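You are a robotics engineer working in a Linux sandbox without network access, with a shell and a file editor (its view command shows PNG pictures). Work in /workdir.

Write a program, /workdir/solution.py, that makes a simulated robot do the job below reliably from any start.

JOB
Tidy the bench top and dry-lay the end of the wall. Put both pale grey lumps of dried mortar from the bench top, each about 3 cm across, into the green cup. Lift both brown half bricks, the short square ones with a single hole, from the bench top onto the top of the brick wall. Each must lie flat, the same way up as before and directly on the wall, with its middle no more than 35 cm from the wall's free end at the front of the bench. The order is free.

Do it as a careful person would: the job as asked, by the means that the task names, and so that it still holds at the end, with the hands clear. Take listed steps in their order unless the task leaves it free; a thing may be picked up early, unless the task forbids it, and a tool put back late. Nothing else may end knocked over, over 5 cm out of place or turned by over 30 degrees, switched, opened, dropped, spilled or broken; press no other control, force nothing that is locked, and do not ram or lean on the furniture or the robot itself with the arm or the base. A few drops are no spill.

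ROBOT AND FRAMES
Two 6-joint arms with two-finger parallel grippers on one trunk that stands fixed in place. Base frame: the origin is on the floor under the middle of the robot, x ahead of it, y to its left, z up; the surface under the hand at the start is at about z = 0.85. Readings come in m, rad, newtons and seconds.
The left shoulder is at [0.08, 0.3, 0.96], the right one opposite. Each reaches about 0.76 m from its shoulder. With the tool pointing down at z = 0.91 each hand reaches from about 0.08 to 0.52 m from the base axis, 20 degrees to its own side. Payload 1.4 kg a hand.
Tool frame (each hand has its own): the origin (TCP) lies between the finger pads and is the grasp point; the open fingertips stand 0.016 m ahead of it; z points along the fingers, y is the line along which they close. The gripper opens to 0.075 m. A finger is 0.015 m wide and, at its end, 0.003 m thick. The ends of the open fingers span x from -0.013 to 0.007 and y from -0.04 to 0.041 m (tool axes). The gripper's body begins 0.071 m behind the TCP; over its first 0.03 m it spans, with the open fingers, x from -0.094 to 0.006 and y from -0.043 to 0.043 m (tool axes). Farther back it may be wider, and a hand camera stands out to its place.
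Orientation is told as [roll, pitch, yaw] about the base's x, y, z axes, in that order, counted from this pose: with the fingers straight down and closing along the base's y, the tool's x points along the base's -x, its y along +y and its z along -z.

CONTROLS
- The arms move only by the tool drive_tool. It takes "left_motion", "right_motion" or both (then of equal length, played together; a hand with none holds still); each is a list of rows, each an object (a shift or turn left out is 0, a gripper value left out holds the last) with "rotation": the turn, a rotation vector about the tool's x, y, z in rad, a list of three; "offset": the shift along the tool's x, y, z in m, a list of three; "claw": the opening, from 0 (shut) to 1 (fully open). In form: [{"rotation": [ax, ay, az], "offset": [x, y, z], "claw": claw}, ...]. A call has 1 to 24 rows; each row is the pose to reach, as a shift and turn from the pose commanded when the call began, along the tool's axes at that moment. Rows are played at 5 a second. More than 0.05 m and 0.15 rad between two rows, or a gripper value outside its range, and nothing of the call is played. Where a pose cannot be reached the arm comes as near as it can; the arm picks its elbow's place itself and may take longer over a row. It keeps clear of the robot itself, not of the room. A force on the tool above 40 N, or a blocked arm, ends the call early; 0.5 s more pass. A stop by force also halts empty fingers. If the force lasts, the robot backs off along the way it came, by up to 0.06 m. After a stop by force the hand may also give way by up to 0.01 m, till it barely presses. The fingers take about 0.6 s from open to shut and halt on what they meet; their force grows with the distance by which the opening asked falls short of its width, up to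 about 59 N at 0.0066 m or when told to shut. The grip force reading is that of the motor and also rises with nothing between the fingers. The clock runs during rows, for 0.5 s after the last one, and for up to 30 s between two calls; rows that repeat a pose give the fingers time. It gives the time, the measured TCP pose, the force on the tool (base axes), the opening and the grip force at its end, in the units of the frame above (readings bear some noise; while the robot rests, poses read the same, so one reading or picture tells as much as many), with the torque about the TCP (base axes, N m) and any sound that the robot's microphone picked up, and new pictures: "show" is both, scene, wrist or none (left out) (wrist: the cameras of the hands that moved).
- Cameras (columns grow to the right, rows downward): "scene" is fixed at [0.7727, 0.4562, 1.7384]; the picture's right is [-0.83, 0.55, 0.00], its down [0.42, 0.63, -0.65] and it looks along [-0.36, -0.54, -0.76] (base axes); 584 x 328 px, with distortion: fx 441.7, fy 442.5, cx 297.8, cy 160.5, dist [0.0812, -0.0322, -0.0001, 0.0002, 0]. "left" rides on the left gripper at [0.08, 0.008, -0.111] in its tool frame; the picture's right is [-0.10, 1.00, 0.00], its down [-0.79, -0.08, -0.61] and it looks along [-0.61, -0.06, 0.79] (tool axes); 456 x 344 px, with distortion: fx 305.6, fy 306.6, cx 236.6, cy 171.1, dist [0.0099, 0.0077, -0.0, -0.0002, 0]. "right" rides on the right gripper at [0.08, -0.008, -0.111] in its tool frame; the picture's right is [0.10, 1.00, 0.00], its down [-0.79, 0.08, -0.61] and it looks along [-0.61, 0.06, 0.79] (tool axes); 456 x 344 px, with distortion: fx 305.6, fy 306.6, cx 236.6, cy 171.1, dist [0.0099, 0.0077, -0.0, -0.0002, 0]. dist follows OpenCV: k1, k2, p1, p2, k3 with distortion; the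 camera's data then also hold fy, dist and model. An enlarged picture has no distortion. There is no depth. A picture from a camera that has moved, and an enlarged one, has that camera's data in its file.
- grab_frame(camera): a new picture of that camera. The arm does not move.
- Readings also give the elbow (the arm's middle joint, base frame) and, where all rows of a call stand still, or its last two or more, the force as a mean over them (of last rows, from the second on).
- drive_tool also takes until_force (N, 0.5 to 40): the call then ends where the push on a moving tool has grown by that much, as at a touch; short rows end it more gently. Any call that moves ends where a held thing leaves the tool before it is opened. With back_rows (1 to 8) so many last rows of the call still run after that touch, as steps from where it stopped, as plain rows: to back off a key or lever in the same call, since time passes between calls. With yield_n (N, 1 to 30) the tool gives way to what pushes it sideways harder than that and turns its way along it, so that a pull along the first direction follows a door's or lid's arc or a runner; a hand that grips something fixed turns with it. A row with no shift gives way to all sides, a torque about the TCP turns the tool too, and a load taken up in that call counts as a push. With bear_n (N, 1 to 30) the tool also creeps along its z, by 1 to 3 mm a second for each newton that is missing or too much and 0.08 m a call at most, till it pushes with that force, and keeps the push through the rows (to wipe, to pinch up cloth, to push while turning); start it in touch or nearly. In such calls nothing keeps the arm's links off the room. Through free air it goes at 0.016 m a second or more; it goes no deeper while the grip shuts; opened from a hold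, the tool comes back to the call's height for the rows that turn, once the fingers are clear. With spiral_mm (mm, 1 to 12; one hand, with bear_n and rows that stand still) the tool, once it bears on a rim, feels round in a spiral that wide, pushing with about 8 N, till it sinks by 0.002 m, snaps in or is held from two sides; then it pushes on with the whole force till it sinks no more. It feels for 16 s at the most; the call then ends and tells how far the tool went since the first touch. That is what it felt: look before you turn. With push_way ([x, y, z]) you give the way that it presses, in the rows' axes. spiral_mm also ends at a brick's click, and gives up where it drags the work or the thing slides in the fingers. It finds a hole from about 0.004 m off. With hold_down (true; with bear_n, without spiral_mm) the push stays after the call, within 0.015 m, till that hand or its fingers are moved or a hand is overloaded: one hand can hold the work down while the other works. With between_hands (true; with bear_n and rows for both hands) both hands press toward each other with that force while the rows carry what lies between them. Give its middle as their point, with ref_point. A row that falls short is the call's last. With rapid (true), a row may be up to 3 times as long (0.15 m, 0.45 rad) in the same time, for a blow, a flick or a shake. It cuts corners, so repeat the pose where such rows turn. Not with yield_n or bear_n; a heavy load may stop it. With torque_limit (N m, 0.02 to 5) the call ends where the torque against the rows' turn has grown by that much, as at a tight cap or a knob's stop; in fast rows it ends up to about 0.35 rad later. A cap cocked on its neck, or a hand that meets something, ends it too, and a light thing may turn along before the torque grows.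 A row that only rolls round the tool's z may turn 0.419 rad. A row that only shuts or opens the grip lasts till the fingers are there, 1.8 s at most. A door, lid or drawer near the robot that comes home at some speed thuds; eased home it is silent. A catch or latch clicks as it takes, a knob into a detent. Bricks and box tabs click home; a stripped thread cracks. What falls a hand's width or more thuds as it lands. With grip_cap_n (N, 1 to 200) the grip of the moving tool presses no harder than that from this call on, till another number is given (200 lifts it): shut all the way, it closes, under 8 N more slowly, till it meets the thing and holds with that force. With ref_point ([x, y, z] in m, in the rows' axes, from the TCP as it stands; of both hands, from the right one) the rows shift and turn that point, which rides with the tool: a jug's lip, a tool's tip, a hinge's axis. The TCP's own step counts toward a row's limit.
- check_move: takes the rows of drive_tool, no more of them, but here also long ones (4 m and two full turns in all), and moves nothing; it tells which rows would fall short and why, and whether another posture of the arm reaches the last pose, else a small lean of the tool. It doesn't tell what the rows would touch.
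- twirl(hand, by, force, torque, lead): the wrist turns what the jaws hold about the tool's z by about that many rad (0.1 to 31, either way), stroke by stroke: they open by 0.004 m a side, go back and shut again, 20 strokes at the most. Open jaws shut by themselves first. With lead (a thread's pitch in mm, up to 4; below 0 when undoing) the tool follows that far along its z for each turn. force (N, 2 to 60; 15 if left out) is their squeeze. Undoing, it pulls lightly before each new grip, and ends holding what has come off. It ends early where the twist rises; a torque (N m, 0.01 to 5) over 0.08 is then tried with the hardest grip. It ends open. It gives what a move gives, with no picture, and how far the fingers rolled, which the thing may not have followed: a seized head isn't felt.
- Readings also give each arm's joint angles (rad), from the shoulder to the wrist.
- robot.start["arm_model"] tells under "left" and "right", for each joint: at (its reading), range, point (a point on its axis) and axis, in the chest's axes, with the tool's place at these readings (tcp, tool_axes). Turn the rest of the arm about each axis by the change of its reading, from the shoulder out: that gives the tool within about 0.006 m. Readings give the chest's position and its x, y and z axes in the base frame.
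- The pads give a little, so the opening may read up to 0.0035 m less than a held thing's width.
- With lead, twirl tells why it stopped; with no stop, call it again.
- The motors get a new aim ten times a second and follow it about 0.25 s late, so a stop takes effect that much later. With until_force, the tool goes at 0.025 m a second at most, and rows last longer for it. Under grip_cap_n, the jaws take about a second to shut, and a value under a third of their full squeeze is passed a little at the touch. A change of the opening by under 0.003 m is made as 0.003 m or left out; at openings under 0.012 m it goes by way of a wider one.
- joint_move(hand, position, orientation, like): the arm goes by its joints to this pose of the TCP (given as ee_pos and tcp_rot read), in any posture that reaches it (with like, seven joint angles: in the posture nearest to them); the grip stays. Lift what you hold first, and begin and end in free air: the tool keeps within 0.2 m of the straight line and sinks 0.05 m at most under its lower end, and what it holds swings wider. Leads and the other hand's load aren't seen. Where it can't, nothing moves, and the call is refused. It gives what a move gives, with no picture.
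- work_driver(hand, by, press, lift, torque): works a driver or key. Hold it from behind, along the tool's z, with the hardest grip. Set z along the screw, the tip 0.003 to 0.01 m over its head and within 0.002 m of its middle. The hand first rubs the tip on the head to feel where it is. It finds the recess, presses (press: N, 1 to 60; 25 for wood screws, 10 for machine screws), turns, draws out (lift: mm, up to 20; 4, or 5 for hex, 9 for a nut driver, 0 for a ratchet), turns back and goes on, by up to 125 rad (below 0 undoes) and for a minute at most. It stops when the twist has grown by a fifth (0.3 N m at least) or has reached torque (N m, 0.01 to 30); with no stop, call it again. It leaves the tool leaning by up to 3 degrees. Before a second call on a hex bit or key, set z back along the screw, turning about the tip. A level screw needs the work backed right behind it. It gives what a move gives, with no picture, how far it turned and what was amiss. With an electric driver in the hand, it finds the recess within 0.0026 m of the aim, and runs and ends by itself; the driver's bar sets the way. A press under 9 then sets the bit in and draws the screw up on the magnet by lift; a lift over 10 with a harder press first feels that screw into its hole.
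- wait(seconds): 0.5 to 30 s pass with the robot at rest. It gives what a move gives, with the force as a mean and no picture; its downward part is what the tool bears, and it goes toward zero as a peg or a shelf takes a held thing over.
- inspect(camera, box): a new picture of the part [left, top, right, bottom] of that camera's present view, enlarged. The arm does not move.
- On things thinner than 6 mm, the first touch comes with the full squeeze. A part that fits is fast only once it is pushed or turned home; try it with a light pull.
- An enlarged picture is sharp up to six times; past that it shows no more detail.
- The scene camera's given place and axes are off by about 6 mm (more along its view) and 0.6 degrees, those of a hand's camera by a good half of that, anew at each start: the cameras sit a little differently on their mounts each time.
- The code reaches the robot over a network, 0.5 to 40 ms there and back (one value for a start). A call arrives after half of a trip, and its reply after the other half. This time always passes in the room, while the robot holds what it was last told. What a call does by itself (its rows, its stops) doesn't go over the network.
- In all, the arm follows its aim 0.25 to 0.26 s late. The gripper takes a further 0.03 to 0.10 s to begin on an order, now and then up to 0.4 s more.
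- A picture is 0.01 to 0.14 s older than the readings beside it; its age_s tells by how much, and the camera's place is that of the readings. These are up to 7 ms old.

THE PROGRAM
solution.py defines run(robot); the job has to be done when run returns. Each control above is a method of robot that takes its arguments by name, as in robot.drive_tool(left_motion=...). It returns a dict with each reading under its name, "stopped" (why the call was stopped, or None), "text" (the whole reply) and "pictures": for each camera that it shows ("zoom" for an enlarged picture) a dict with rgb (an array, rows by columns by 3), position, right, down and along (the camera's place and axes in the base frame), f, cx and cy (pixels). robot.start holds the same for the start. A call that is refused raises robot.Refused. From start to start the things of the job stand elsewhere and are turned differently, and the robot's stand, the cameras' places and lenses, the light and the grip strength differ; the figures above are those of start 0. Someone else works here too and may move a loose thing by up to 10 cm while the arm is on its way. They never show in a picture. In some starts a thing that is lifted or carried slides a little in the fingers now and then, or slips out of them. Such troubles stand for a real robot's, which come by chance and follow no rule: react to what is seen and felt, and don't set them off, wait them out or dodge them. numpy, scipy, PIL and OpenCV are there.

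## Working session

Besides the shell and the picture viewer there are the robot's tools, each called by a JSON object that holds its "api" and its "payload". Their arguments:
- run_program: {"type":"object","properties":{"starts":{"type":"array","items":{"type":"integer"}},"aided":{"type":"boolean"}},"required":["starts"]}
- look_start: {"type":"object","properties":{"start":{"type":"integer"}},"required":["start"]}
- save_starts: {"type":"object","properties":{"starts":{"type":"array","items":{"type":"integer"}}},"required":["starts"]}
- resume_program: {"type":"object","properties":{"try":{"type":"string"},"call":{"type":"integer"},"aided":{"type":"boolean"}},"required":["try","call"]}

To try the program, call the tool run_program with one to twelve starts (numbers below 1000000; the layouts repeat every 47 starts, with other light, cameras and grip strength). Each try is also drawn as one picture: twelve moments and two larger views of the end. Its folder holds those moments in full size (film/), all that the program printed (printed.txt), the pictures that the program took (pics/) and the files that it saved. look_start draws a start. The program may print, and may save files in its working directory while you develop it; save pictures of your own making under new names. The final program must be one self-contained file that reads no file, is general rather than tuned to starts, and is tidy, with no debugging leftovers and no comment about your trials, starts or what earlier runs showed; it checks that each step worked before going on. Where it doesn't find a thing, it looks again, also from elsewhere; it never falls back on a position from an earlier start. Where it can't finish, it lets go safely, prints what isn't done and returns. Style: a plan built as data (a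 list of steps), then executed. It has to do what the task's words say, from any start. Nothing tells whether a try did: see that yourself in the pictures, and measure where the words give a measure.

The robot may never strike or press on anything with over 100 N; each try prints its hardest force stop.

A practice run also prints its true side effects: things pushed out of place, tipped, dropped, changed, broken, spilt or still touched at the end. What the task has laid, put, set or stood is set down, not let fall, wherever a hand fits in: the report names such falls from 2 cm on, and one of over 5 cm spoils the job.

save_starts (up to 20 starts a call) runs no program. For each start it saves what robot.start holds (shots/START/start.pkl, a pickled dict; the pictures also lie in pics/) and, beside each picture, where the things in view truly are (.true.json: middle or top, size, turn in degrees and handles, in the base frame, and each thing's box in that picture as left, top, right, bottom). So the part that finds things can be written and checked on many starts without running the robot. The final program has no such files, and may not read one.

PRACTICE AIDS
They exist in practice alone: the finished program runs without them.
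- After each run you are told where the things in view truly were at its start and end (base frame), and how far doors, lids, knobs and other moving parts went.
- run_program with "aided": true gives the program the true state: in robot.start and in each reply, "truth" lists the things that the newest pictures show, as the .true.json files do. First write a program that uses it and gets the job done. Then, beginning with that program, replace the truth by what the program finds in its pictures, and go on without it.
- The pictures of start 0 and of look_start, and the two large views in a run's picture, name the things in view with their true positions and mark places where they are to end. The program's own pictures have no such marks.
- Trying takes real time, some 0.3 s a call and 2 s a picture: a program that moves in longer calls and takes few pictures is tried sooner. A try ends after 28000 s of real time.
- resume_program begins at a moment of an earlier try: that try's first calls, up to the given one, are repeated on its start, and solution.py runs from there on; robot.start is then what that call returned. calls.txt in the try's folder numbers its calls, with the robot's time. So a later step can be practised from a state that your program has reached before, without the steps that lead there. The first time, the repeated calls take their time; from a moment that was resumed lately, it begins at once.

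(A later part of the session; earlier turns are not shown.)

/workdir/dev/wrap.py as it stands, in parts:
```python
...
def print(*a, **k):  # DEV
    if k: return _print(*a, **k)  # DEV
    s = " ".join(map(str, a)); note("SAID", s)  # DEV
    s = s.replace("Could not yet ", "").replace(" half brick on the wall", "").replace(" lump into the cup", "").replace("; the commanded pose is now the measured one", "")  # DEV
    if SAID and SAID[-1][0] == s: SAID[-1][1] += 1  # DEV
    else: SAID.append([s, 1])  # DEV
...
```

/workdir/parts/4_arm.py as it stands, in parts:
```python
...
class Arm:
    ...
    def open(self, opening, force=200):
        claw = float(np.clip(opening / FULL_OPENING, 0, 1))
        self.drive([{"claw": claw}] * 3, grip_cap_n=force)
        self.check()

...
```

```bash
cd /workdir && cat parts/5_view.py parts/6_find.py; cat dev/wrap.py
```

```text
# ---------------------------------------------------------------- cameras

class View:
    """A picture together with the geometry of the camera that took it."""

    def __init__(self, picture):
        self.rgb = np.asarray(picture["rgb"], np.float32)
        self.size = np.array(self.rgb.shape[1::-1])
        self.eye = np.array(picture["position"])
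        self.axes = np.array([picture["right"], picture["down"], picture["along"]])
        self.focal = np.array([picture["f"], picture.get("fy", picture["f"])])
        self.centre = np.array([picture["cx"], picture["cy"]])
        self.k1, self.k2 = picture.get("dist", (0.0, 0.0))[:2]

    @cached_property
    def tones(self):
        """Logarithms of brightness, of red against blue (warmth) and of green against both."""
        red, green, blue = cv2.split(np.log(cv2.GaussianBlur(self.rgb, (0, 0), 0.8) + 6))
        return np.dstack([(red + green + blue) / 3, red - blue, green - (red + blue) / 2])

    @cached_property
    def bench_tone(self):
        """The tones of the bench top and the bricks: the warmer part of what is in view."""
        _, tones, seen = self.from_above(BENCH_Z, cell=0.006)
        tones = tones[seen & (tones[..., LIGHT] > np.median(self.tones[..., LIGHT]) - 0.2)]
        if len(tones) < 10:
            tones = self.tones.reshape(-1, 3)
        return np.median(tones[tones[:, WARMTH] >= np.percentile(tones[:, WARMTH], 85) - 0.15], 0)

    def tones_at(self, points):
        return sample(self.tones, self.pixels(points))

    def from_above(self, z, cell=CELL):
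        """The work area at one level: the cells' places, their tones and which are in view."""
        grid = np.stack(np.meshgrid(*(np.arange(*span, cell) for span in WORK_AREA.T)), axis=-1)
        pixels = self.pixels(at_level(grid, z))
        return grid, sample(self.tones, pixels), self.shows(pixels)

    def tilted(self, angle, pivot):
        """The same picture, supposing that the camera was pitched that much more about the pivot."""
        turn, view = Rotation.from_rotvec(angle * self.axes[0]), copy(self)
        view.eye, view.axes = pivot + turn.apply(self.eye - pivot), turn.apply(self.axes)
        return view

    def bulge(self, xy):
        r2 = np.minimum((xy**2).sum(axis=-1, keepdims=True), 1.5)
        return 1 + self.k1 * r2 + self.k2 * r2**2

    def pixels(self, points):
        local = (points - self.eye) @ self.axes.T
        xy = local[..., :2] / np.maximum(local[..., 2:], 1e-3)
        return xy * self.bulge(xy) * self.focal + self.centre

    def rays(self, pixels):
        xy = seen = (np.asarray(pixels, float) - self.centre) / self.focal
        for _ in range(4):
            xy = seen / self.bulge(xy)
        return xy @ self.axes[:2] + self.axes[2]

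    def on_level(self, pixels, z):
        rays = self.rays(pixels)
        return self.eye + rays * (z - self.eye[2]) / np.minimum(rays[..., 2:], -1e-3)

    def shows(self, pixels, border=1):
        return ((pixels >= border) & (pixels < self.size - 1 - border)).all(axis=-1)

    def pixels_per_metre(self, point):
        return self.focal[0] / max((point - self.eye) @ self.axes[2], 1e-3)


def sample(image, pixels):
    if image.ndim == 3:
        return np.stack([sample(image[..., c], pixels) for c in range(image.shape[2])], axis=-1)
    return map_coordinates(image, [pixels[..., 1], pixels[..., 0]], order=1, mode="nearest")


def fingertip_fit(view, place, axes, opening):
    """For each possible error in a hand camera's place, how well the dark fingertips bear it out."""
    edges = [((0.006, 0.0015, 0.016), (0.6, 0, 0.8))] * 6
    for back in np.linspace(0.001, 0.016, 6):
        edges += [((0.006, 0.003 + 0.15 * back, 0.016 - back), (0, 1.4, 0)),
                  ((0.006 - back / 2, 0, 0.016), (0, -1, 0))]
    points, outward = np.array(edges).swapaxes(0, 1)
    probes = points + [0, opening / 2, 0] + np.multiply.outer([0.0008, -0.0008], outward)
    probes = np.hstack([probes, probes * [1, -1, 1]])
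    pixels = view.pixels(place + (probes - MOUNT_ERRORS[:, None, None]) @ axes.T)
    outside, inside = np.exp(sample(view.tones[..., LIGHT], pixels)).swapaxes(0, 1)
    return np.clip(np.tanh((outside - inside) / 60).mean(axis=1) - 0.33, 0, None)


def scene_mosaic(robot):
    """The scene camera's view of the work area, put together from enlarged pictures."""
    scene = View(robot.start["pictures"]["scene"])
    grid = np.stack(np.meshgrid(*np.linspace(*WORK_AREA, 25).T), axis=-1).reshape(-1, 2)
    needed = scene.pixels(at_level(grid, BENCH_Z + 0.04))
    needed = needed[scene.shows(needed)]
    middle = np.r_[WORK_AREA.mean(axis=0), BENCH_Z]
    zoom = np.clip(720 / scene.pixels_per_metre(middle), 1.9, 4)
    tile = scene.size / zoom
    low = np.clip(needed.min(axis=0) - 8, 0, scene.size - tile)
    high = np.clip(needed.max(axis=0) + 8, low + tile, scene.size)
    counts = np.ceil((high - low - tile) / (tile - 4) - 1e-6).astype(int) + 1
    canvas = np.zeros((*np.ceil((high - low) * zoom).astype(int)[::-1], 3), np.float32)
    focal, centre = scene.focal[0] * zoom, (scene.centre - low) * zoom
    for corner in product(*(np.linspace(*span) for span in zip(low, high - tile, counts))):
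        if ((needed >= corner) & (needed <= corner + tile)).all(axis=1).any():
            box = np.r_[corner, corner + tile].round().astype(int).tolist()
            part = View(robot.inspect(camera="scene", box=box)["pictures"]["zoom"])
            plain = scene.rgb[box[1]:box[3], box[0]:box[2]]
            shrunk = cv2.resize(part.rgb, plain.shape[1::-1], interpolation=cv2.INTER_AREA)
            exposure = np.median((plain + 1) / (shrunk + 1), axis=(0, 1))
            scale = focal / part.focal
            warp = np.c_[np.diag(scale), centre - scale * part.centre]
            cv2.warpAffine(part.rgb * exposure, warp, canvas.shape[1::-1], canvas,
                           borderMode=cv2.BORDER_TRANSPARENT)
    right, down, along = scene.axes
    return View({"rgb": canvas, "position": scene.eye, "right": right, "down": down,
                 "along": along, "f": focal, "cx": centre[0], "cy": centre[1]})


# ---------------------------------------------------------------- finding things

def peaks(grid, response, floor, spacing, most=40):
    """The places of a map's local maxima, the strongest first."""
    found = (response > floor) & (response == maximum_filter(response, int(spacing / CELL)))
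    return grid[found][np.argsort(-response[found])][:most]


def shifted(image, offset):
    """The map's values at that offset (m) from each cell."""
    warp = np.c_[np.eye(2), -np.asarray(offset) / CELL]
    return cv2.warpAffine(np.float32(image), warp, image.shape[::-1],
                          borderMode=cv2.BORDER_REPLICATE)


def find_pits(view, z):
    """Dark spots the size of a brick's hole, with a lighter face all round them."""
    grid, tones, seen = view.from_above(z)
    light = np.where(seen, tones[..., LIGHT], 0).astype(np.float32)
    face = cv2.GaussianBlur(light, (0, 0), 1.0)
    ring = np.sort([shifted(face, 0.027 * way) for way in AROUND[::3]], axis=0)
    depth = ring[2] - cv2.GaussianBlur(light, (0, 0), 0.007 / CELL)
    return at_level(peaks(grid, depth * seen, 0.3, 0.06), z)


def brown_share(view, pit):
    """How much of the face round the pit is as warm in colour as a brick."""
    face = view.tones_at(pit + at_level(0.032 * AROUND, 0))
    return np.mean(face[:, WARMTH] > view.bench_tone[WARMTH] - 0.1)


def measure_hole(view, pit):
    """A round hole's middle at the pit's level, and its apparent size against the true one."""
    middle, radii = pit[:2], np.arange(0.008, 0.029, 0.0004)
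    for _ in range(2):
        spokes = at_level(middle + AROUND[:, None] * radii[:, None], pit[2])
        rise = np.gradient(np.exp(view.tones_at(spokes)[..., LIGHT]), axis=1)
        weight = np.clip(rise - 0.6 * rise.max(axis=1, keepdims=True), 1e-9, None)
        edge = middle + AROUND * (weight @ radii / weight.sum(axis=1))[:, None]
        keep = np.ones(len(edge), bool)
        for slack in (0.15, 0.1, 0.06):
            centre, sizes, angle = cv2.fitEllipse(np.float32(1000 * (edge[keep] - pit[:2])))
            if not 10 < min(sizes) <= max(sizes) < 100:
                return None
            middle = pit[:2] + np.array(centre) / 1000
            radius = unit(np.radians([angle, angle + 90])) * np.array(sizes)[:, None] / 2000
            keep = abs(length((edge - middle) @ np.linalg.inv(radius)) - 1) < slack
            if keep.mean() < 0.75:
                return None
    across = unit(bearing(middle - view.eye[:2]) + np.pi / 2)
    scale = 2 * length(radius @ across) / HOLE_WIDTH
    is_round = 0.78 < scale < 1.25 and max(sizes) < 1.4 * min(sizes)
    return (np.r_[middle, pit[2]], scale) if is_round else None


def brick_outline(view, hole):
    """The yaw at which a half brick's edges fit best round the hole, and how clear they are."""
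    angles = np.radians(np.arange(360))
    out, along = (at_level(unit(angles + turn), 0)[:, None] for turn in (0, np.pi / 2))
    halves = BRICK_HALF + np.linspace(-0.003, 0.003, 4)
    edges = hole + np.multiply.outer(halves, out) + along * np.linspace(-0.04, 0.04, 24)[:, None]

    def contrast(points):
        step = view.tones_at(points - 0.002 * out) - view.tones_at(points + 0.002 * out)
        step = np.clip(step, -0.3, 0.3) * view.shows(view.pixels(points), 4)[..., None]
        return length(step.mean(axis=-2))

    facing = out[:, 0] @ (view.eye - hole) > BRICK_HALF
    score = (contrast(edges) + 0.5 * facing * contrast(edges - [0, 0, BRICK_HEIGHT])).max(axis=0)
    score = gaussian_filter1d(score.reshape(4, 90).sum(axis=0), 2, mode="wrap")
    return angles[score.argmax()], score.max() - np.median(score)


def find_bricks(view, z, by_size=False):
    """The half bricks whose tops are near the level: brown, square, with a lone round hole.

    With by_size, a hole's apparent size tells its distance, which suits a near camera.
    A grazing view shows too little of the bench for colours to be judged.
    """
    holes = list(filter(None, (measure_hole(view, pit) for pit in find_pits(view, z))))
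    bricks, is_grazing = [], view.eye[2] < z + 0.075
    for hole, scale in holes:
        is_lone = sum(length(other - hole) < 0.072 for other, _ in holes) == 1
        fits = by_size or abs(scale - 1) < 0.045
        is_brown = is_grazing or brown_share(view, hole) > 0.6
        if is_lone and fits and is_brown and in_work_area(hole, 0.055):
            hole = view.eye + (hole - view.eye) / (scale if by_size else 1)
            yaw, clarity = brick_outline(view, hole)
            if clarity > 0.15:
                bricks.append(half_brick(hole, yaw))
    return bricks


def find_blocks(view):
    """The grey blocks, which are only in the way: a piece for each pair of holes."""
    pits = [pit for pit in find_pits(view, BRICK_TOP) if brown_share(view, pit) < 0.25
            and np.median(view.tones_at(pit + at_level(0.03 * AROUND, 0))[:, LIGHT])
            > view.bench_tone[LIGHT] - 0.9]
    blocks = []
    for a, b in combinations(pits, 2):
        if 0.044 < length(a - b) < 0.068:
            crust = 0.0 if measure_hole(view, a) or measure_hole(view, b) else 0.009
            blocks.append(Thing((a + b) / 2 + [0, 0, 2 * crust], bearing(b - a),
                                (0.07 + crust, BRICK_HALF + crust)))
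    return blocks


def lit_brick(view):
    """A picture that is brightest where a brick faces up."""
    warmth = np.minimum(view.tones[..., WARMTH], view.bench_tone[WARMTH])
    return view.tones[..., LIGHT] + 1.5 * warmth


def find_wall(view):
    """The wall, from its top: a lit, warm band, a brick wide, that stops short at the front."""
    grid, _, seen = view.from_above(WALL_TOP)
    image, borders = sample(lit_brick(view), view.pixels(at_level(grid, WALL_TOP))), []
    for side, (along, cells) in product((-1, 1), ((0.14, 140), (0.025, 20))):
        step = shifted(image, (0, -0.007 * side)) - shifted(image, (0, 0.007 * side))
        step = cv2.blur(np.clip(step, -0.3, 0.3) * seen, (cells, 1))
        borders.append(shifted(step, (along, side * BRICK_HALF)))
    across = cv2.blur(image, (1, 36))
    beyond = np.max([shifted(across, (-gap, 0)) for gap in (0.005, 0.015, 0.025, 0.035)], axis=0)
    borders.append(np.minimum(shifted(across, (0.005, 0)) - beyond, 0.3) * seen)
    warmth = cv2.blur(view.tones_at(at_level(grid, WALL_TOP))[..., WARMTH], (140, 36))
    is_warm = shifted(warmth, (0.14, 0)) > view.bench_tone[WARMTH] - 0.15
    score = (np.min(borders, axis=0) + 0.1 * np.mean(borders, axis=0)) * is_warm
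    for end in at_level(peaks(grid, score, 0.15, 0.03, most=1), WALL_TOP):
        return fit_wall(view, Wall(end, 0.0), [0.015, 0.015, 0.0001, 0.1, 0.0001])
    return None


def fit_wall(view, wall, leeway):
    """The wall fitted to its top's edges, within a leeway in x, y, z, heading and slope."""
    image = lit_brick(view)
    border = [(x, side * BRICK_HALF, 0, -side) for side in (-1, 1) for x in np.linspace(0, 0.28, 28)]
    border += [(0, y, 1, 0) for y in np.linspace(-0.04, 0.04, 20)]
    outline, inward = (at_level(half, 0) for half in np.hsplit(np.array(border), 2))
    insets = np.outer([1, -1], [0.0015, 0.004, 0.012, 0.022])
    probes = (outline + np.multiply.outer(insets, inward)).reshape(-1, 3)

    def misfit(guesses):
        turns = Rotation.from_euler("ZY", guesses[3:].T).as_matrix()
        points = guesses[:3].T[:, None] + probes @ turns.swapaxes(1, 2)
        inner, outer = np.hsplit(sample(image, view.pixels(points)), 2)
        return -np.tanh(3 * (inner - outer)).mean(axis=1)

    bounds = np.r_[wall.end, wall.heading, 0][:, None] + np.outer(leeway, [-1, 1])
    fit = differential_evolution(misfit, bounds, strategy="randtobest1bin", popsize=40, maxiter=60,
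                                 tol=0.002, seed=0, polish=False, vectorized=True, updating="deferred")
    note("wall fit", fit.x, fit.fun, fit.nit)  # DEV
    end = view.on_level(view.pixels(fit.x[:3]), WALL_TOP)
    return Wall(end, fit.x[3]) if fit.fun < -0.45 else None


def find_cups(view, by_size=False):
    """The green cup, if it is in view, from a cone fitted to its outline."""
    green = (view.tones[..., GREEN] > view.bench_tone[GREEN] + 0.17).astype(np.uint8)
    green = cv2.morphologyEx(green, cv2.MORPH_OPEN, np.ones((5, 5), np.uint8))
    blobs, _ = cv2.findContours(green, cv2.RETR_EXTERNAL, cv2.CHAIN_APPROX_NONE)
    levels = np.linspace(-CUP_HEIGHT, 0, 30)
    radii = np.linspace(CUP_FOOT_RADIUS, CUP_RIM_RADIUS, 30)
    upright = np.array([BENCH_Z + CUP_HEIGHT, 0, 0])
    trust = np.array([0.4, 0.04, 0.04]) * (1 if by_size else 100)

    def gaps(guess, rays):
        tilt = Rotation.from_rotvec([*guess[3:], 0]).as_matrix()
        eye, ways = (view.eye - guess[:3]) @ tilt, rays @ tilt
        hits = eye[:2] + (ways[:, :2] / ways[:, 2:])[:, None] * (levels - eye[2])[:, None]
        return np.r_[(length(hits) - radii).min(axis=1), trust * (guess[2:] - upright)]

    for blob in sorted(blobs, key=cv2.contourArea, reverse=True)[:3]:
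        first = view.on_level(blob[:, 0].mean(axis=0), BENCH_Z + CUP_HEIGHT / 2)
        area = cv2.contourArea(blob) / view.pixels_per_metre(first)**2
        hull = cv2.convexHull(blob)
        edge = np.array([pixel for pixel in blob[::2, 0].astype(float)
                         if cv2.pointPolygonTest(hull, pixel, True) < 2 and view.shows(pixel, 3)])
        if 0.003 < area < 0.03 and in_work_area(first) and len(edge) > 20:
            fit = least_squares(gaps, np.r_[first[:2], upright], args=[view.rays(edge)],
                                loss="soft_l1", f_scale=0.001, x_scale=[1, 1, 1, 10, 10])
            DEBUG.append((fit.x, np.median(abs(fit.fun)), np.median(fit.fun), area))  # DEV
            if np.median(abs(fit.fun)) < 0.004 and abs(fit.x[2] - upright[0]) < 0.035:
                return [Thing(fit.x[:3], radius=CUP_RIM_RADIUS)]
    return []


def best_loop(gain):
    """For each spoke the index of its radius on the closed, smooth loop with the most gain."""
    spokes, count = gain.shape
    jump = -0.004 * np.subtract.outer(np.arange(count), np.arange(count))**2
    total, came_from = np.zeros(count), []
    for row in np.tile(gain, (3, 1)):
        came_from.append((total + jump).argmax(axis=1))
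        total = (total + jump).max(axis=1) + row
    path = [total.argmax()]
    for sources in came_from[:0:-1]:
        path.append(sources[path[-1]])
    return np.array(path[::-1][spokes:2 * spokes])


def long_axis(moments, sight):
    """The yaw of a flattish lump's long axis, from the moments of its outline as seen aslant."""
    steep, flat = -sight[2], 0.22 * (1 - sight[2]**2)
    along = (moments["mu02"] - flat * moments["mu20"]) / (steep**2 + flat)
    return bearing(sight) - np.arctan2(2 * moments["mu11"] / steep, along - moments["mu20"]) / 2


def measure_lump(view, point, shaded=False):
    """Outline the grey spot at the point; gives it as a lump, and how like one it is.

    Unlike a stain, a lump has a sharp outline and, out of the shade, a lit top and a dark foot.
    """
    sight = (point - view.eye) / length(point - view.eye)
    across = np.cross(sight, UP[:3]) / length(sight[:2])
    plane = np.array([across, np.cross(across, sight)])
    radii, shift = np.arange(0, 0.032, 0.0007), np.zeros(2)
    for _ in range(3):
        spokes = point + (shift + AROUND[:, None] * radii[:, None]) @ plane
        light, warmth, _ = np.moveaxis(view.tones_at(spokes) - view.bench_tone, -1, 0)
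        lighter, warmer = (np.roll(tone, -2, 1) - np.roll(tone, 2, 1) for tone in (light, warmth))
        edge = np.minimum(abs(lighter), 0.25) + 1.5 * np.clip(warmer, -0.05, 0.2)
        ground = min(np.percentile(warmth[:, 28:36], 60), 0)
        border = 0.4 * ground + 0.6 * np.median(warmth[:, 3:10])
        grey = np.cumsum(np.clip(border - warmth, -0.1, 0.03), axis=1)
        loop = best_loop(edge + 0.3 * grey - 9 * ((radii < 0.005) | (radii > 0.024)))
        outline = shift + AROUND * radii[loop, None]
        moments = cv2.moments(np.float32(1000 * outline))
        shift = np.array([moments["m10"], moments["m01"]]) / moments["m00"] / 1000
    depth = loop[:, None] - np.arange(len(radii))
    inside, ring = (depth > 1) & (radii > 0.002), (depth < -5) & (depth > -12)
    top = np.percentile(light[inside], 90)
    foot = np.median(np.where(abs(depth - 1) <= 3, light, np.inf)[AROUND[:, 1] < -0.5].min(axis=1))
    size = 2 * np.sqrt(moments["m00"] / np.pi) / 1000
    signs = {"in view": 9.0 * view.shows(view.pixels(point + outline @ plane)).all(),
             "size": min((size - 0.006) / 0.011, (0.044 - size) / 0.014),
             "sharp": np.percentile(edge[depth == 0], 25) / 0.3,
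             "greyer than its ground": (np.median(warmth[ring]) - np.median(warmth[inside])) / 0.13}
    if not shaded:
        signs |= {"bright": (top + 0.5) / 0.6,
                  "paler than its ground": (top - np.percentile(light[ring], 75)) / 0.28,
                  "relief": (top - foot) / 0.6,
                  "dark foot": (np.median(light[ring]) - foot + 0.2) / 0.35,
                  "not on a wooden handle": (0.33 - np.percentile(warmth[ring], 92)) / 0.2}
    DEBUG.append((point, signs, point + outline @ plane))  # DEV
    middle = view.on_level(view.pixels(point + shift @ plane), point[2] - LUMP_RISE + size / 3)
    lump = Thing(at_level(middle[:2], point[2]), long_axis(moments, sight),
                 radius=np.ptp(outline[:, 0]) / 2, above=LUMP_RISE)
    return lump, min(signs.values())


def stand_out(image, radius):
    """By how much each cell of a map exceeds what mostly lies round it."""
    soft = cv2.GaussianBlur(image, (0, 0), 0.005 / CELL)
    return soft - np.sort([shifted(soft, radius * way) for way in AROUND[::4]], axis=0)[8]


def find_lumps(view, z=LUMP_Z, enough=0.56):
    """The lumps that lie in the light, the likeliest first."""
    grid, tones, seen = view.from_above(z)
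    warmth = tones[..., WARMTH] - view.bench_tone[WARMTH]
    pale = stand_out(tones[..., LIGHT] - np.clip(warmth, -0.3, 0), 0.03)
    grey = cv2.GaussianBlur(warmth, (0, 0), 0.003 / CELL) < -0.15
    spots = at_level(peaks(grid, pale * seen * grey, 0.12, 0.04), z)
    lumps = []
    for lump, likeness in sorted((measure_lump(view, spot) for spot in spots), key=lambda m: -m[1]):
        if likeness > enough and all(apart(lump.place, other.place) > 0.018 for other in lumps):
            lumps.append(lump)
    return lumps


def nearest(things, expected, name, within=0.08):
    close = [thing for thing in things if apart(thing.place, expected.place) < within]
    if not close:
        raise Setback(f"the hand's camera does not show the {name}")
    return min(close, key=lambda thing: apart(thing.place, expected.place))


def spot_brick(view, expected):
    """The half brick in a hand's view, though the hand's height and lean be a little off."""
    leeway = min(0.015, 0.3 * (view.eye[2] - expected.place[2]))
    for tilt in (0.0, -0.06, 0.06):
        tilted = view.tilted(tilt, expected.place)
        bricks = [brick for rise in (-leeway, 0, leeway)
                  for brick in find_bricks(tilted, expected.place[2] + rise, by_size=True)
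                  if length((brick.place - expected.place) * [1, 1, 2]) < 0.08]
        if bricks:
            break
    first = nearest(bricks, expected, "half brick")
    return min(find_bricks(tilted, first.place[2], by_size=True) + [first],
               key=lambda brick: apart(brick.place, first.place) > 0.02)


def spot_lump(view, expected):
    """The lump in a hand's view, where it may well lie in the hand's shade."""
    z = expected.place[2]
    for enough in (0.56, 0.4):
        lumps = find_lumps(view, z, enough)
        if any(apart(lump.place, expected.place) < 0.03 for lump in lumps):
            return nearest(lumps, expected, "lump")
    grid, tones, seen = view.from_above(z)
    grey = stand_out(-tones[..., WARMTH], 0.022) * seen * (apart(grid, expected.place) < 0.03)
    for spot in at_level(peaks(grid, grey, 0.04, 0.04, most=1), z):
        lump, likeness = measure_lump(view, spot, shaded=True)
        lumps += [lump] if likeness > 0.56 else []
    return nearest(lumps, expected, "lump")


def spot_cup(view, expected):
    return nearest(find_cups(view, by_size=True), expected, "cup", within=0.14)




_run, _print, SAID = run, print, []  # DEV
def print(*a, **k):  # DEV
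    if k: return _print(*a, **k)  # DEV
    s = " ".join(map(str, a)); note("SAID", s)  # DEV
    s = s.replace("Could not yet ", "").replace(" half brick on the wall", "").replace(" lump into the cup", "").replace("; the commanded pose is now the measured one", "")  # DEV
    if SAID and SAID[-1][0] == s: SAID[-1][1] += 1  # DEV
    else: SAID.append([s, 1])  # DEV
def run(robot):  # DEV
    np.set_printoptions(suppress=True, linewidth=200)  # DEV
    try:  # DEV
        _run(robot)  # DEV
    finally:  # DEV
        open("notes.txt", "w").write("\n".join(NOTES))  # DEV
        _print("\n".join(s + (f" x{n}" if n > 1 else "") for s, n in SAID))  # DEV
```

```bash
cd /workdir && ls runs | tail -15; ls runs/026_start65; grep -n "=====\|!!!!!\|survey" runs/026_start65/notes.txt | cut -c1-260 | head -50
```

```text
025_start55
025_start56
025_start58
026_start19
026_start55
026_start56
026_start57
026_start59
026_start60
026_start61
026_start62
026_start63
026_start64
026_start65
026_start66
calls.txt
film
film.png
notes.txt
pics
printed.txt
solution.py
1:===== gauge the wall's end
14:===== lay one half brick on the wall
15:survey {'bricks': [[0.474, -0.083, 0.907], [0.457, -0.25, 0.907], [0.478, -0.422, 0.951], [0.582, -0.422, 0.951]], 'lumps': [[0.45, 0.074, 0.859], [0.528, 0.023, 0.859]], 'cups': [[0.458, 0.256, 0.935]], 'blocks': [[0.706, 0.052, 0.907], [0.709, -0.003, 0.9
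21:!!!!! the hand's camera does not show the half brick
23:===== lay one half brick on the wall
24:survey {'bricks': [[0.457, -0.25, 0.907], [0.474, -0.083, 0.907], [0.478, -0.422, 0.951], [0.582, -0.422, 0.951]], 'lumps': [[0.45, 0.075, 0.859], [0.528, 0.023, 0.859]], 'cups': [[0.458, 0.256, 0.935]], 'blocks': [[0.706, 0.051, 0.907], [0.709, -0.004, 0.9
58:===== lay the other half brick on the wall
59:survey {'bricks': [[0.474, -0.083, 0.907], [0.582, -0.422, 0.951]], 'lumps': [[0.45, 0.075, 0.859], [0.528, 0.023, 0.859]], 'cups': [[0.458, 0.256, 0.935]], 'blocks': [[0.706, 0.051, 0.907], [0.709, -0.004, 0.907], [0.7, 0.252, 0.925], [0.697, 0.306, 0.925]
65:!!!!! the hand's camera does not show the half brick
67:===== lay the other half brick on the wall
68:survey {'bricks': [[0.474, -0.083, 0.907], [0.582, -0.422, 0.951]], 'lumps': [[0.45, 0.075, 0.859], [0.528, 0.023, 0.859]], 'cups': [[0.458, 0.256, 0.935]], 'blocks': [[0.706, 0.051, 0.907], [0.709, -0.004, 0.907], [0.7, 0.252, 0.925], [0.697, 0.306, 0.925]
99:===== lay the other half brick on the wall
100:survey {'bricks': [[0.582, -0.422, 0.951]], 'lumps': [[0.45, 0.075, 0.859], [0.528, 0.023, 0.859]], 'cups': [[0.458, 0.256, 0.935]], 'blocks': [[0.706, 0.051, 0.907], [0.709, -0.004, 0.907], [0.7, 0.252, 0.925], [0.697, 0.306, 0.925]]}
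106:!!!!! the hand's camera does not show the half brick
108:===== lay the other half brick on the wall
109:survey {'bricks': [[0.582, -0.422, 0.951]], 'lumps': [[0.45, 0.074, 0.859], [0.528, 0.023, 0.859]], 'cups': [[0.458, 0.256, 0.935]], 'blocks': [[0.706, 0.051, 0.907], [0.709, -0.004, 0.907], [0.7, 0.252, 0.925], [0.697, 0.306, 0.925]]}
115:survey {'bricks': [[0.582, -0.422, 0.951]], 'lumps': [[0.45, 0.074, 0.859], [0.528, 0.023, 0.859]], 'cups': [[0.458, 0.256, 0.935]], 'blocks': [[0.706, 0.051, 0.907], [0.709, -0.004, 0.907], [0.7, 0.252, 0.925], [0.697, 0.306, 0.925]]}
121:survey {'bricks': [[0.582, -0.422, 0.951]], 'lumps': [[0.45, 0.074, 0.859], [0.528, 0.023, 0.859]], 'cups': [[0.458, 0.256, 0.935]], 'blocks': [[0.706, 0.051, 0.907], [0.709, -0.004, 0.907], [0.7, 0.252, 0.925], [0.697, 0.306, 0.925], [0.637, 0.016, 0.907]
127:survey {'bricks': [[0.582, -0.422, 0.951]], 'lumps': [[0.45, 0.074, 0.859], [0.528, 0.023, 0.859]], 'cups': [[0.458, 0.256, 0.935]], 'blocks': [[0.706, 0.051, 0.907], [0.709, -0.004, 0.907], [0.7, 0.252, 0.925], [0.697, 0.306, 0.925], [0.637, 0.016, 0.907]
133:survey {'bricks': [[0.582, -0.422, 0.951]], 'lumps': [[0.45, 0.074, 0.859], [0.528, 0.023, 0.859]], 'cups': [[0.458, 0.256, 0.935]], 'blocks': [[0.706, 0.051, 0.907], [0.709, -0.004, 0.907], [0.7, 0.252, 0.925], [0.697, 0.306, 0.925], [0.637, 0.016, 0.907]
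139:survey {'bricks': [[0.582, -0.422, 0.951]], 'lumps': [[0.45, 0.074, 0.859], [0.528, 0.023, 0.859]], 'cups': [[0.458, 0.256, 0.935]], 'blocks': [[0.706, 0.051, 0.907], [0.709, -0.004, 0.907], [0.7, 0.252, 0.925], [0.697, 0.306, 0.925], [0.637, 0.016, 0.907]
147:survey {'bricks': [[0.582, -0.422, 0.951]], 'lumps': [[0.45, 0.074, 0.859], [0.528, 0.023, 0.859]], 'cups': [[0.458, 0.256, 0.935]], 'blocks': [[0.706, 0.051, 0.907], [0.709, -0.004, 0.907], [0.7, 0.252, 0.925], [0.697, 0.306, 0.925], [0.637, 0.016, 0.907]
153:!!!!! the hand's camera does not show the half brick
155:===== lay the other half brick on the wall
156:survey {'bricks': [[0.582, -0.422, 0.951]], 'lumps': [[0.45, 0.074, 0.859], [0.528, 0.023, 0.859]], 'cups': [[0.458, 0.256, 0.935]], 'blocks': [[0.706, 0.052, 0.907], [0.709, -0.003, 0.907], [0.7, 0.252, 0.925], [0.697, 0.306, 0.925]]}
162:survey {'bricks': [[0.582, -0.422, 0.951]], 'lumps': [[0.45, 0.074, 0.859], [0.528, 0.023, 0.859]], 'cups': [[0.458, 0.256, 0.935]], 'blocks': [[0.706, 0.052, 0.907], [0.709, -0.003, 0.907], [0.7, 0.252, 0.925], [0.697, 0.306, 0.925]]}
168:survey {'bricks': [[0.582, -0.422, 0.951]], 'lumps': [[0.45, 0.074, 0.859], [0.528, 0.023, 0.859]], 'cups': [[0.458, 0.256, 0.935]], 'blocks': [[0.706, 0.052, 0.907], [0.709, -0.003, 0.907], [0.7, 0.252, 0.925], [0.697, 0.306, 0.925], [0.639, 0.016, 0.907]
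174:survey {'bricks': [[0.582, -0.422, 0.951]], 'lumps': [[0.45, 0.074, 0.859], [0.528, 0.023, 0.859]], 'cups': [[0.458, 0.256, 0.935]], 'blocks': [[0.706, 0.052, 0.907], [0.709, -0.003, 0.907], [0.7, 0.252, 0.925], [0.697, 0.306, 0.925], [0.639, 0.016, 0.907]
180:survey {'bricks': [[0.582, -0.422, 0.951]], 'lumps': [[0.45, 0.074, 0.859], [0.528, 0.023, 0.859]], 'cups': [[0.458, 0.256, 0.935]], 'blocks': [[0.706, 0.052, 0.907], [0.709, -0.003, 0.907], [0.7, 0.252, 0.925], [0.697, 0.306, 0.925], [0.639, 0.016, 0.907]
186:survey {'bricks': [[0.582, -0.422, 0.951]], 'lumps': [[0.45, 0.074, 0.859], [0.528, 0.023, 0.859]], 'cups': [[0.458, 0.256, 0.935]], 'blocks': [[0.706, 0.052, 0.907], [0.709, -0.003, 0.907], [0.7, 0.252, 0.925], [0.697, 0.306, 0.925], [0.639, 0.016, 0.907]
194:survey {'bricks': [[0.582, -0.422, 0.951]], 'lumps': [[0.45, 0.074, 0.859], [0.528, 0.023, 0.859]], 'cups': [[0.458, 0.256, 0.935]], 'blocks': [[0.706, 0.052, 0.907], [0.709, -0.003, 0.907], [0.7, 0.252, 0.925], [0.697, 0.306, 0.925], [0.639, 0.016, 0.907]
200:!!!!! the hand's camera does not show the half brick
202:===== lay the other half brick on the wall
203:survey {'bricks': [[0.582, -0.422, 0.951]], 'lumps': [[0.45, 0.074, 0.859], [0.528, 0.023, 0.859]], 'cups': [[0.458, 0.256, 0.935]], 'blocks': [[0.706, 0.052, 0.907], [0.709, -0.003, 0.907], [0.699, 0.252, 0.925], [0.696, 0.306, 0.925]]}
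209:survey {'bricks': [[0.582, -0.422, 0.951]], 'lumps': [[0.45, 0.074, 0.859], [0.528, 0.023, 0.859]], 'cups': [[0.458, 0.256, 0.935]], 'blocks': [[0.706, 0.052, 0.907], [0.709, -0.003, 0.907], [0.699, 0.252, 0.925], [0.696, 0.306, 0.925]]}
215:survey {'bricks': [[0.582, -0.422, 0.951]], 'lumps': [[0.45, 0.074, 0.859], [0.528, 0.023, 0.859]], 'cups': [[0.458, 0.256, 0.935]], 'blocks': [[0.706, 0.052, 0.907], [0.709, -0.003, 0.907], [0.699, 0.252, 0.925], [0.696, 0.306, 0.925], [0.639, 0.016, 0.90
221:survey {'bricks': [[0.582, -0.422, 0.951]], 'lumps': [[0.45, 0.074, 0.859], [0.528, 0.023, 0.859]], 'cups': [[0.458, 0.256, 0.935]], 'blocks': [[0.706, 0.052, 0.907], [0.709, -0.003, 0.907], [0.699, 0.252, 0.925], [0.696, 0.306, 0.925], [0.639, 0.016, 0.90
227:survey {'bricks': [[0.582, -0.422, 0.951]], 'lumps': [[0.45, 0.074, 0.859], [0.528, 0.023, 0.859]], 'cups': [[0.458, 0.256, 0.935]], 'blocks': [[0.706, 0.052, 0.907], [0.709, -0.003, 0.907], [0.699, 0.252, 0.925], [0.696, 0.306, 0.925], [0.639, 0.016, 0.90
233:survey {'bricks': [[0.582, -0.422, 0.951]], 'lumps': [[0.45, 0.074, 0.859], [0.528, 0.023, 0.859]], 'cups': [[0.458, 0.256, 0.935]], 'blocks': [[0.706, 0.052, 0.907], [0.709, -0.003, 0.907], [0.699, 0.252, 0.925], [0.696, 0.306, 0.925], [0.639, 0.016, 0.90
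241:survey {'bricks': [[0.582, -0.422, 0.951]], 'lumps': [[0.45, 0.074, 0.859], [0.528, 0.023, 0.859]], 'cups': [[0.458, 0.256, 0.935]], 'blocks': [[0.706, 0.052, 0.907], [0.709, -0.003, 0.907], [0.699, 0.252, 0.925], [0.696, 0.306, 0.925], [0.639, 0.016, 0.90
243:!!!!! no view shows any bricks that could be tried
244:===== put one lump into the cup
245:survey {'bricks': [[0.582, -0.422, 0.951]], 'lumps': [[0.45, 0.075, 0.859], [0.528, 0.023, 0.859]], 'cups': [[0.458, 0.256, 0.935]], 'blocks': [[0.706, 0.052, 0.907], [0.709, -0.003, 0.907], [0.7, 0.252, 0.925], [0.697, 0.306, 0.925]]}
304:===== put the other lump into the cup
305:survey {'bricks': [[0.582, -0.422, 0.951]], 'lumps': [[0.528, 0.023, 0.859]], 'cups': [[0.454, 0.257, 0.935]], 'blocks': [[0.706, 0.051, 0.907], [0.709, -0.004, 0.907], [0.7, 0.252, 0.925], [0.697, 0.306, 0.925]]}
375:===== lay the other half brick on the wall
376:survey {'bricks': [[0.582, -0.422, 0.951]], 'lumps': [], 'cups': [[0.453, 0.259, 0.935]], 'blocks': [[0.706, 0.051, 0.907], [0.709, -0.004, 0.907], [0.7, 0.252, 0.925], [0.697, 0.306, 0.907]]}
382:survey {'bricks': [[0.582, -0.422, 0.951]], 'lumps': [], 'cups': [[0.453, 0.259, 0.935]], 'blocks': [[0.706, 0.051, 0.907], [0.709, -0.004, 0.907], [0.7, 0.252, 0.925], [0.697, 0.306, 0.907]]}
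388:survey {'bricks': [[0.582, -0.422, 0.951]], 'lumps': [], 'cups': [[0.453, 0.259, 0.935]], 'blocks': [[0.706, 0.051, 0.907], [0.709, -0.004, 0.907], [0.7, 0.252, 0.925], [0.697, 0.306, 0.907], [0.639, 0.017, 0.907]]}
394:survey {'bricks': [[0.582, -0.422, 0.951]], 'lumps': [], 'cups': [[0.453, 0.259, 0.935]], 'blocks': [[0.706, 0.051, 0.907], [0.709, -0.004, 0.907], [0.7, 0.252, 0.925], [0.697, 0.306, 0.907], [0.639, 0.017, 0.907]]}
```

```bash
cd /workdir && sed -n 67,100p runs/026_start65/notes.txt | cut -c1-230; echo; grep -n "=====\|!!!!!" runs/026_start62/notes.txt | head -20
```

```text
===== lay the other half brick on the wall
survey {'bricks': [[0.474, -0.083, 0.907], [0.582, -0.422, 0.951]], 'lumps': [[0.45, 0.075, 0.859], [0.528, 0.023, 0.859]], 'cups': [[0.458, 0.256, 0.935]], 'blocks': [[0.706, 0.051, 0.907], [0.709, -0.004, 0.907], [0.7, 0.252, 0.
    right 3 goal [ 0.24 -0.28  1.    0.1   0.2 ] miss [ 2. -0.  1. -6.  3.] w 0.0 F [1.9, -0.1, 0.9]  
    right 14 goal [ 0.4295 -0.1059  1.      0.4836  0.2   ] miss [  1.  -2.   3. -11.  13.] w 0.0 F [-6.0, -4.0, -3.3]  
look []
mount [ 0.0029  0.0004 -0.0029] 1.5286
spotted [ 0.4717 -0.0637  0.9093] 1.4661 mapped [ 0.4737 -0.0827  0.907 ]
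    right 6 goal [ 0.4572 -0.0721  0.9544  0.521   0.3   ] miss [  1.  -3.  -7.  -8. -19.] w 0.0 F [10.0, 5.0, 2.0]  
    right 2 goal [ 0.4572 -0.0721  0.9544  0.521   0.3   ] miss [-0.  0.  0.  2.  2.] w 0.0 F [4.0, 1.8, 0.4]  
look []
mount [ 0.0029  0.0004 -0.0029] 1.5286
spotted [ 0.4683 -0.0656  0.9114] 1.4661 mapped [ 0.4737 -0.0827  0.907 ]
    right 2 goal [ 0.4641 -0.068   0.9564  0.5211  0.3   ] miss [-0.  1. 12.  4. 37.] w 0.0 F [-4.8, -3.1, -1.9]  
    right 2 goal [ 0.4641 -0.068   0.9564  0.5211  0.3   ] miss [-2.  1.  0.  2. -3.] w 0.0 F [-5.8, -2.8, -2.5]  
look []
mount [ 0.0029  0.0004 -0.0029] 1.5286
spotted [ 0.4691 -0.0654  0.9088] 1.4661 mapped [ 0.4737 -0.0827  0.907 ]
    right 4 goal [ 0.4633 -0.0687  0.9359  0.5207  0.3   ] miss [ -1.   1.  -4.   3. -19.] w 0.0 F [4.2, 1.6, 1.4]  
    right 2 goal [ 0.4633 -0.0687  0.9359  0.5207  0.3   ] miss [-0.  1. -4.  1. -9.] w 0.0 F [5.2, 3.3, 0.7]  
    right 2 goal [ 0.4633 -0.0687  0.9359  0.5207  0.3   ] miss [-0.  0.  1.  1.  4.] w 0.0 F [5.4, 3.2, 1.8]  
    right 8 goal [ 0.4649 -0.0678  0.9089  0.5207  0.3   ] miss [-1.  0.  4. -1.  9.] w 0.0 F [-2.8, -0.1, -2.0]  
    right 2 goal [ 0.4649 -0.0678  0.9089  0.5207  0.3   ] miss [ 0.  0.  5. -1. 11.] w 0.0 F [-0.4, -0.7, 0.5]  
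    right 2 goal [ 0.4649 -0.0678  0.9089  0.5207  0.3   ] miss [ 2.  1.  3. -1. 13.] w 0.0 F [0.5, -0.3, 2.0]  
    right 2 goal [ 0.4649 -0.0678  0.9089  0.5207  0.3   ] miss [ 0. -0. -2. -1. -9.] w 0.0 F [0.2, 0.2, 0.3]  
    right 2 goal [ 0.4649 -0.0678  0.9089  0.5207  0.3   ] miss [ -0.  -0.  -3.   1. -10.] w 0.0 F [4.6, 2.5, 1.9]  
    right 8 goal [ 0.4649 -0.0678  0.9089  0.5207  0.3   ] miss [ -3.  -2.  -8.   1. -19.] w 0.0 F [2.3, 1.9, 2.8]  
    right 3 goal [ 0.4649 -0.0678  0.9089  0.5207  0.3   ] miss [ -3.  -2.  -8.   3. -19.] w 0.0 F [-0.3, 0.5, 0.9]  
    right 18 goal [ 0.4354 -0.1633  0.9089  0.5207  0.3   ] miss [ 2. 23. -5. -6. 31.] w 0.0 F [4.2, 7.6, 4.7]  
    right 8 goal [ 0.4374 -0.1408  0.9038  0.515   0.331 ] miss [0. 2. 1. 0. 6.] w 0.0 F [-2.3, -0.4, -1.3]  
    right 3 goal [ 0.4374 -0.1408  0.9038  0.515   0.331 ] miss [0. 2. 1. 0. 6.] w 0.0 F [-0.6, -0.1, -0.5]  
    right 9 goal [ 0.4374 -0.1408  0.9488  0.515   0.331 ] miss [-11.  -3. -21.   3. -66.] w 0.0008 F [-5.6, -2.2, -9.6]  
    right 15 goal [ 0.24 -0.28  1.    0.1   0.2 ] miss [ -2.   0.  -6.   3. -37.] w 0.0008 F [2.1, 0.0, -6.3]  
===== lay the other half brick on the wall
survey {'bricks': [[0.582, -0.422, 0.951]], 'lumps': [[0.45, 0.075, 0.859], [0.528, 0.023, 0.859]], 'cups': [[0.458, 0.256, 0.935]], 'blocks': [[0.706, 0.051, 0.907], [0.709, -0.004, 0.907], [0.7, 0.252, 0.925], [0.697, 0.306, 0.9

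1:===== gauge the wall's end
14:===== lay one half brick on the wall
46:!!!!! stopped in row 9 (right hand): the held thing left the tool; the commanded pose is now the measured one
48:===== lay one half brick on the wall
90:===== lay the other half brick on the wall
131:!!!!! no view shows any bricks that could be tried
132:===== put one lump into the cup
197:===== put the other lump into the cup
274:===== lay the other half brick on the wall
315:!!!!! no view shows any bricks that could be tried
316:===== lay the other half brick on the wall
357:!!!!! no view shows any bricks that could be tried
358:===== lay the other half brick on the wall
399:!!!!! no view shows any bricks that could be tried
```

View /workdir/runs/026_start65/film.png

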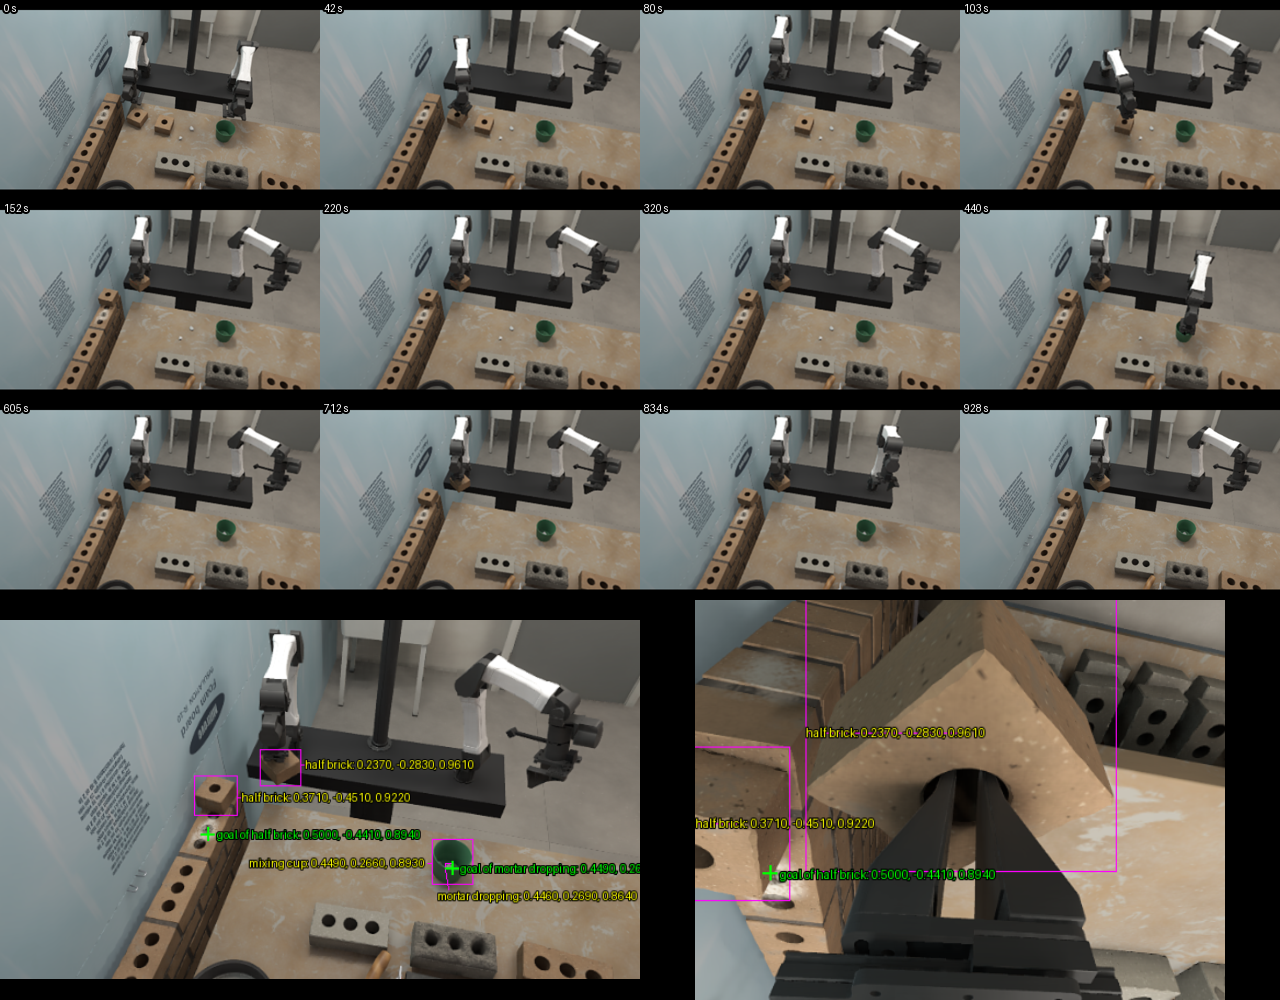

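```bash
cd /workdir && cat > dev/drags.py <<'E'
import re,glob,sys
import numpy as np
pat=re.compile(r'\s+right (\d+) goal \[(.*?)\] miss \[(.*?)\] w (\S+) F \[(.*?)\]')
for f in sorted(sum([glob.glob(f'runs/{r}_*/notes.txt') for r in sys.argv[1:]],[])):
    rows=[]
    for l in open(f):
        m=pat.match(l)
        if m: rows.append((int(m[1]),np.array(m[2].split(),float),np.array(m[3].split(),float),float(m[4]),np.array(m[5].split(','),float)))
        elif l.startswith('spotted'): rows.append(None)
    for i,r in enumerate(rows):
        if r is None or i<3 or any(x is None for x in rows[i-3:i+5]) or i+4>=len(rows): continue
        p=rows[i-1]
        if r[0]>=8 and abs(r[1][2]-p[1][2])<1e-6 and np.linalg.norm(r[1][:2]-p[1][:2])>0.04 and r[1][2]<0.93:
            print(f.split('/')[1], 'lean %.2f'%r[1][4], 'z miss', [int(x[2][2]) for x in rows[i-3:i+1]], 'w', [x[3] for x in rows[i-2:i+3]], 'lag', int(np.linalg.norm(r[2][:2])), 'of', int(1000*np.linalg.norm(r[1][:2]-p[1][:2])), 'lift', rows[i+3][2][[2,4]], rows[i+3][4][2])
E
python3 dev/drags.py 018 019 020 021 022 023 024 025 026
```

```text
018_start25 lean 0.75 z miss [3, -6, 0, -4] w [0.0299, 0.0299, 0.0299, 0.0299, 0.0299] lag 8 of 194 lift [2. 4.] -8.3
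018_start26 lean 0.85 z miss [2, -3, -1, 4] w [0.0, 0.0076, 0.0104, 0.0106, 0.0] lag 22 of 100 lift [-17. -32.] -3.5
018_start8 lean 1.05 z miss [1, -4, 0, 6] w [0.0, 0.0123, 0.02, 0.02, 0.0] lag 14 of 100 lift [-17. -32.] -2.3
019_start11 lean 0.40 z miss [3, -6, 0, -3] w [0.0299, 0.0299, 0.0299, 0.0299, 0.0299] lag 6 of 230 lift [-1.  0.] -10.4
019_start13 lean 0.75 z miss [1, 0, 3, 3] w [0.0, 0.0092, 0.012, 0.0127, 0.0] lag 38 of 100 lift [ -8. -12.] -2.4
019_start26 lean 0.85 z miss [-1, -4, 0, 2] w [0.0, 0.0091, 0.0097, 0.0099, 0.0] lag 21 of 100 lift [-23. -35.] -1.2
020_start13 lean 0.70 z miss [0, -4, -2, 3] w [0.0, 0.0021, 0.0046, 0.0046, 0.0] lag 42 of 100 lift [-7. -7.] -2.2
020_start13 lean 0.70 z miss [-4, -2, 3, 1] w [0.0021, 0.0046, 0.0046, 0.0, 0.0] lag 6 of 42 lift [0. 2.] 1.8
020_start26 lean 0.85 z miss [-2, -3, 0, 2] w [0.0, 0.0087, 0.0112, 0.0118, 0.0] lag 19 of 99 lift [-16. -35.] -2.6
023_start17 lean 0.70 z miss [4, 2, 4, 2] w [0.0, 0.0179, 0.019, 0.019, 0.0] lag 23 of 100 lift [-10. -17.] -2.9
023_start5 lean 0.90 z miss [1, -3, 1, 3] w [0.0, 0.0133, 0.0148, 0.0151, 0.0] lag 18 of 100 lift [-11. -16.] -2.3
025_start19 lean 0.55 z miss [-5, -7, -7, -6] w [0.0, 0.0154, 0.0158, 0.0158, 0.0] lag 15 of 99 lift [-10. -18.] -2.4
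025_start19 lean 0.30 z miss [-1, -6, -6, -6] w [0.0, 0.0174, 0.0174, 0.0174, 0.0] lag 29 of 74 lift [ -9. -17.] -2.9
025_start19 lean 0.30 z miss [0, -3, -3, -2] w [0.0, 0.0178, 0.019, 0.019, 0.0] lag 27 of 74 lift [ -7. -17.] -3.1
025_start19 lean 0.30 z miss [2, -6, -5, -2] w [0.0, 0.0156, 0.0158, 0.0158, 0.0] lag 27 of 49 lift [ -9. -19.] -1.6
025_start19 lean 0.30 z miss [1, -7, -7, -5] w [0.0, 0.0166, 0.0174, 0.0174, 0.0] lag 26 of 50 lift [ -8. -16.] -1.3
025_start19 lean 0.30 z miss [2, -5, -5, -4] w [0.0, 0.0166, 0.0176, 0.0176, 0.0] lag 28 of 49 lift [ -7. -17.] -1.3
025_start50 lean 0.75 z miss [1, -3, 0, 2] w [0.0, 0.0111, 0.0117, 0.0117, 0.0] lag 24 of 100 lift [-11. -17.] -2.9
025_start52 lean 0.90 z miss [0, -3, -1, 1] w [0.0, 0.0091, 0.0156, 0.0158, 0.0] lag 18 of 100 lift [-11. -21.] -2.6
025_start56 lean 0.45 z miss [0, -6, -4, 0] w [0.0, 0.0078, 0.0079, 0.0079, 0.0] lag 30 of 49 lift [-3. -3.] -1.3
025_start56 lean 0.40 z miss [1, -9, -8, -5] w [0.0, 0.0027, 0.003, 0.003, 0.0] lag 30 of 74 lift [0. 1.] -2.2
025_start58 lean 0.40 z miss [-13, -5, 2, -1] w [0.03, 0.03, 0.03, 0.03, 0.03] lag 5 of 237 lift [ 1. -7.] -9.9
026_start19 lean 0.55 z miss [-1, -8, -8, -7] w [0.0, 0.0146, 0.0154, 0.0154, 0.0] lag 17 of 99 lift [ -9. -17.] -3.0
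026_start55 lean 1.05 z miss [2, -5, -2, 5] w [0.0, 0.009, 0.0199, 0.02, 0.0] lag 16 of 100 lift [-12. -16.] -1.9
026_start55 lean 0.80 z miss [0, -10, -10, -5] w [0.0, 0.0, 0.0, 0.0, 0.0] lag 16 of 99 lift [ -8. -24.] -1.8
026_start60 lean 0.70 z miss [2, -1, -1, 1] w [0.0, 0.012, 0.0152, 0.0152, 0.0] lag 39 of 100 lift [ -9. -11.] -1.4
026_start64 lean 0.75 z miss [0, -1, 1, 1] w [0.0, 0.0144, 0.017, 0.017, 0.0] lag 13 of 100 lift [-11. -15.] -2.9
026_start65 lean 0.30 z miss [-3, -8, -8, -5] w [0.0, 0.0, 0.0, 0.0, 0.0] lag 23 of 99 lift [-21. -66.] -9.6
```

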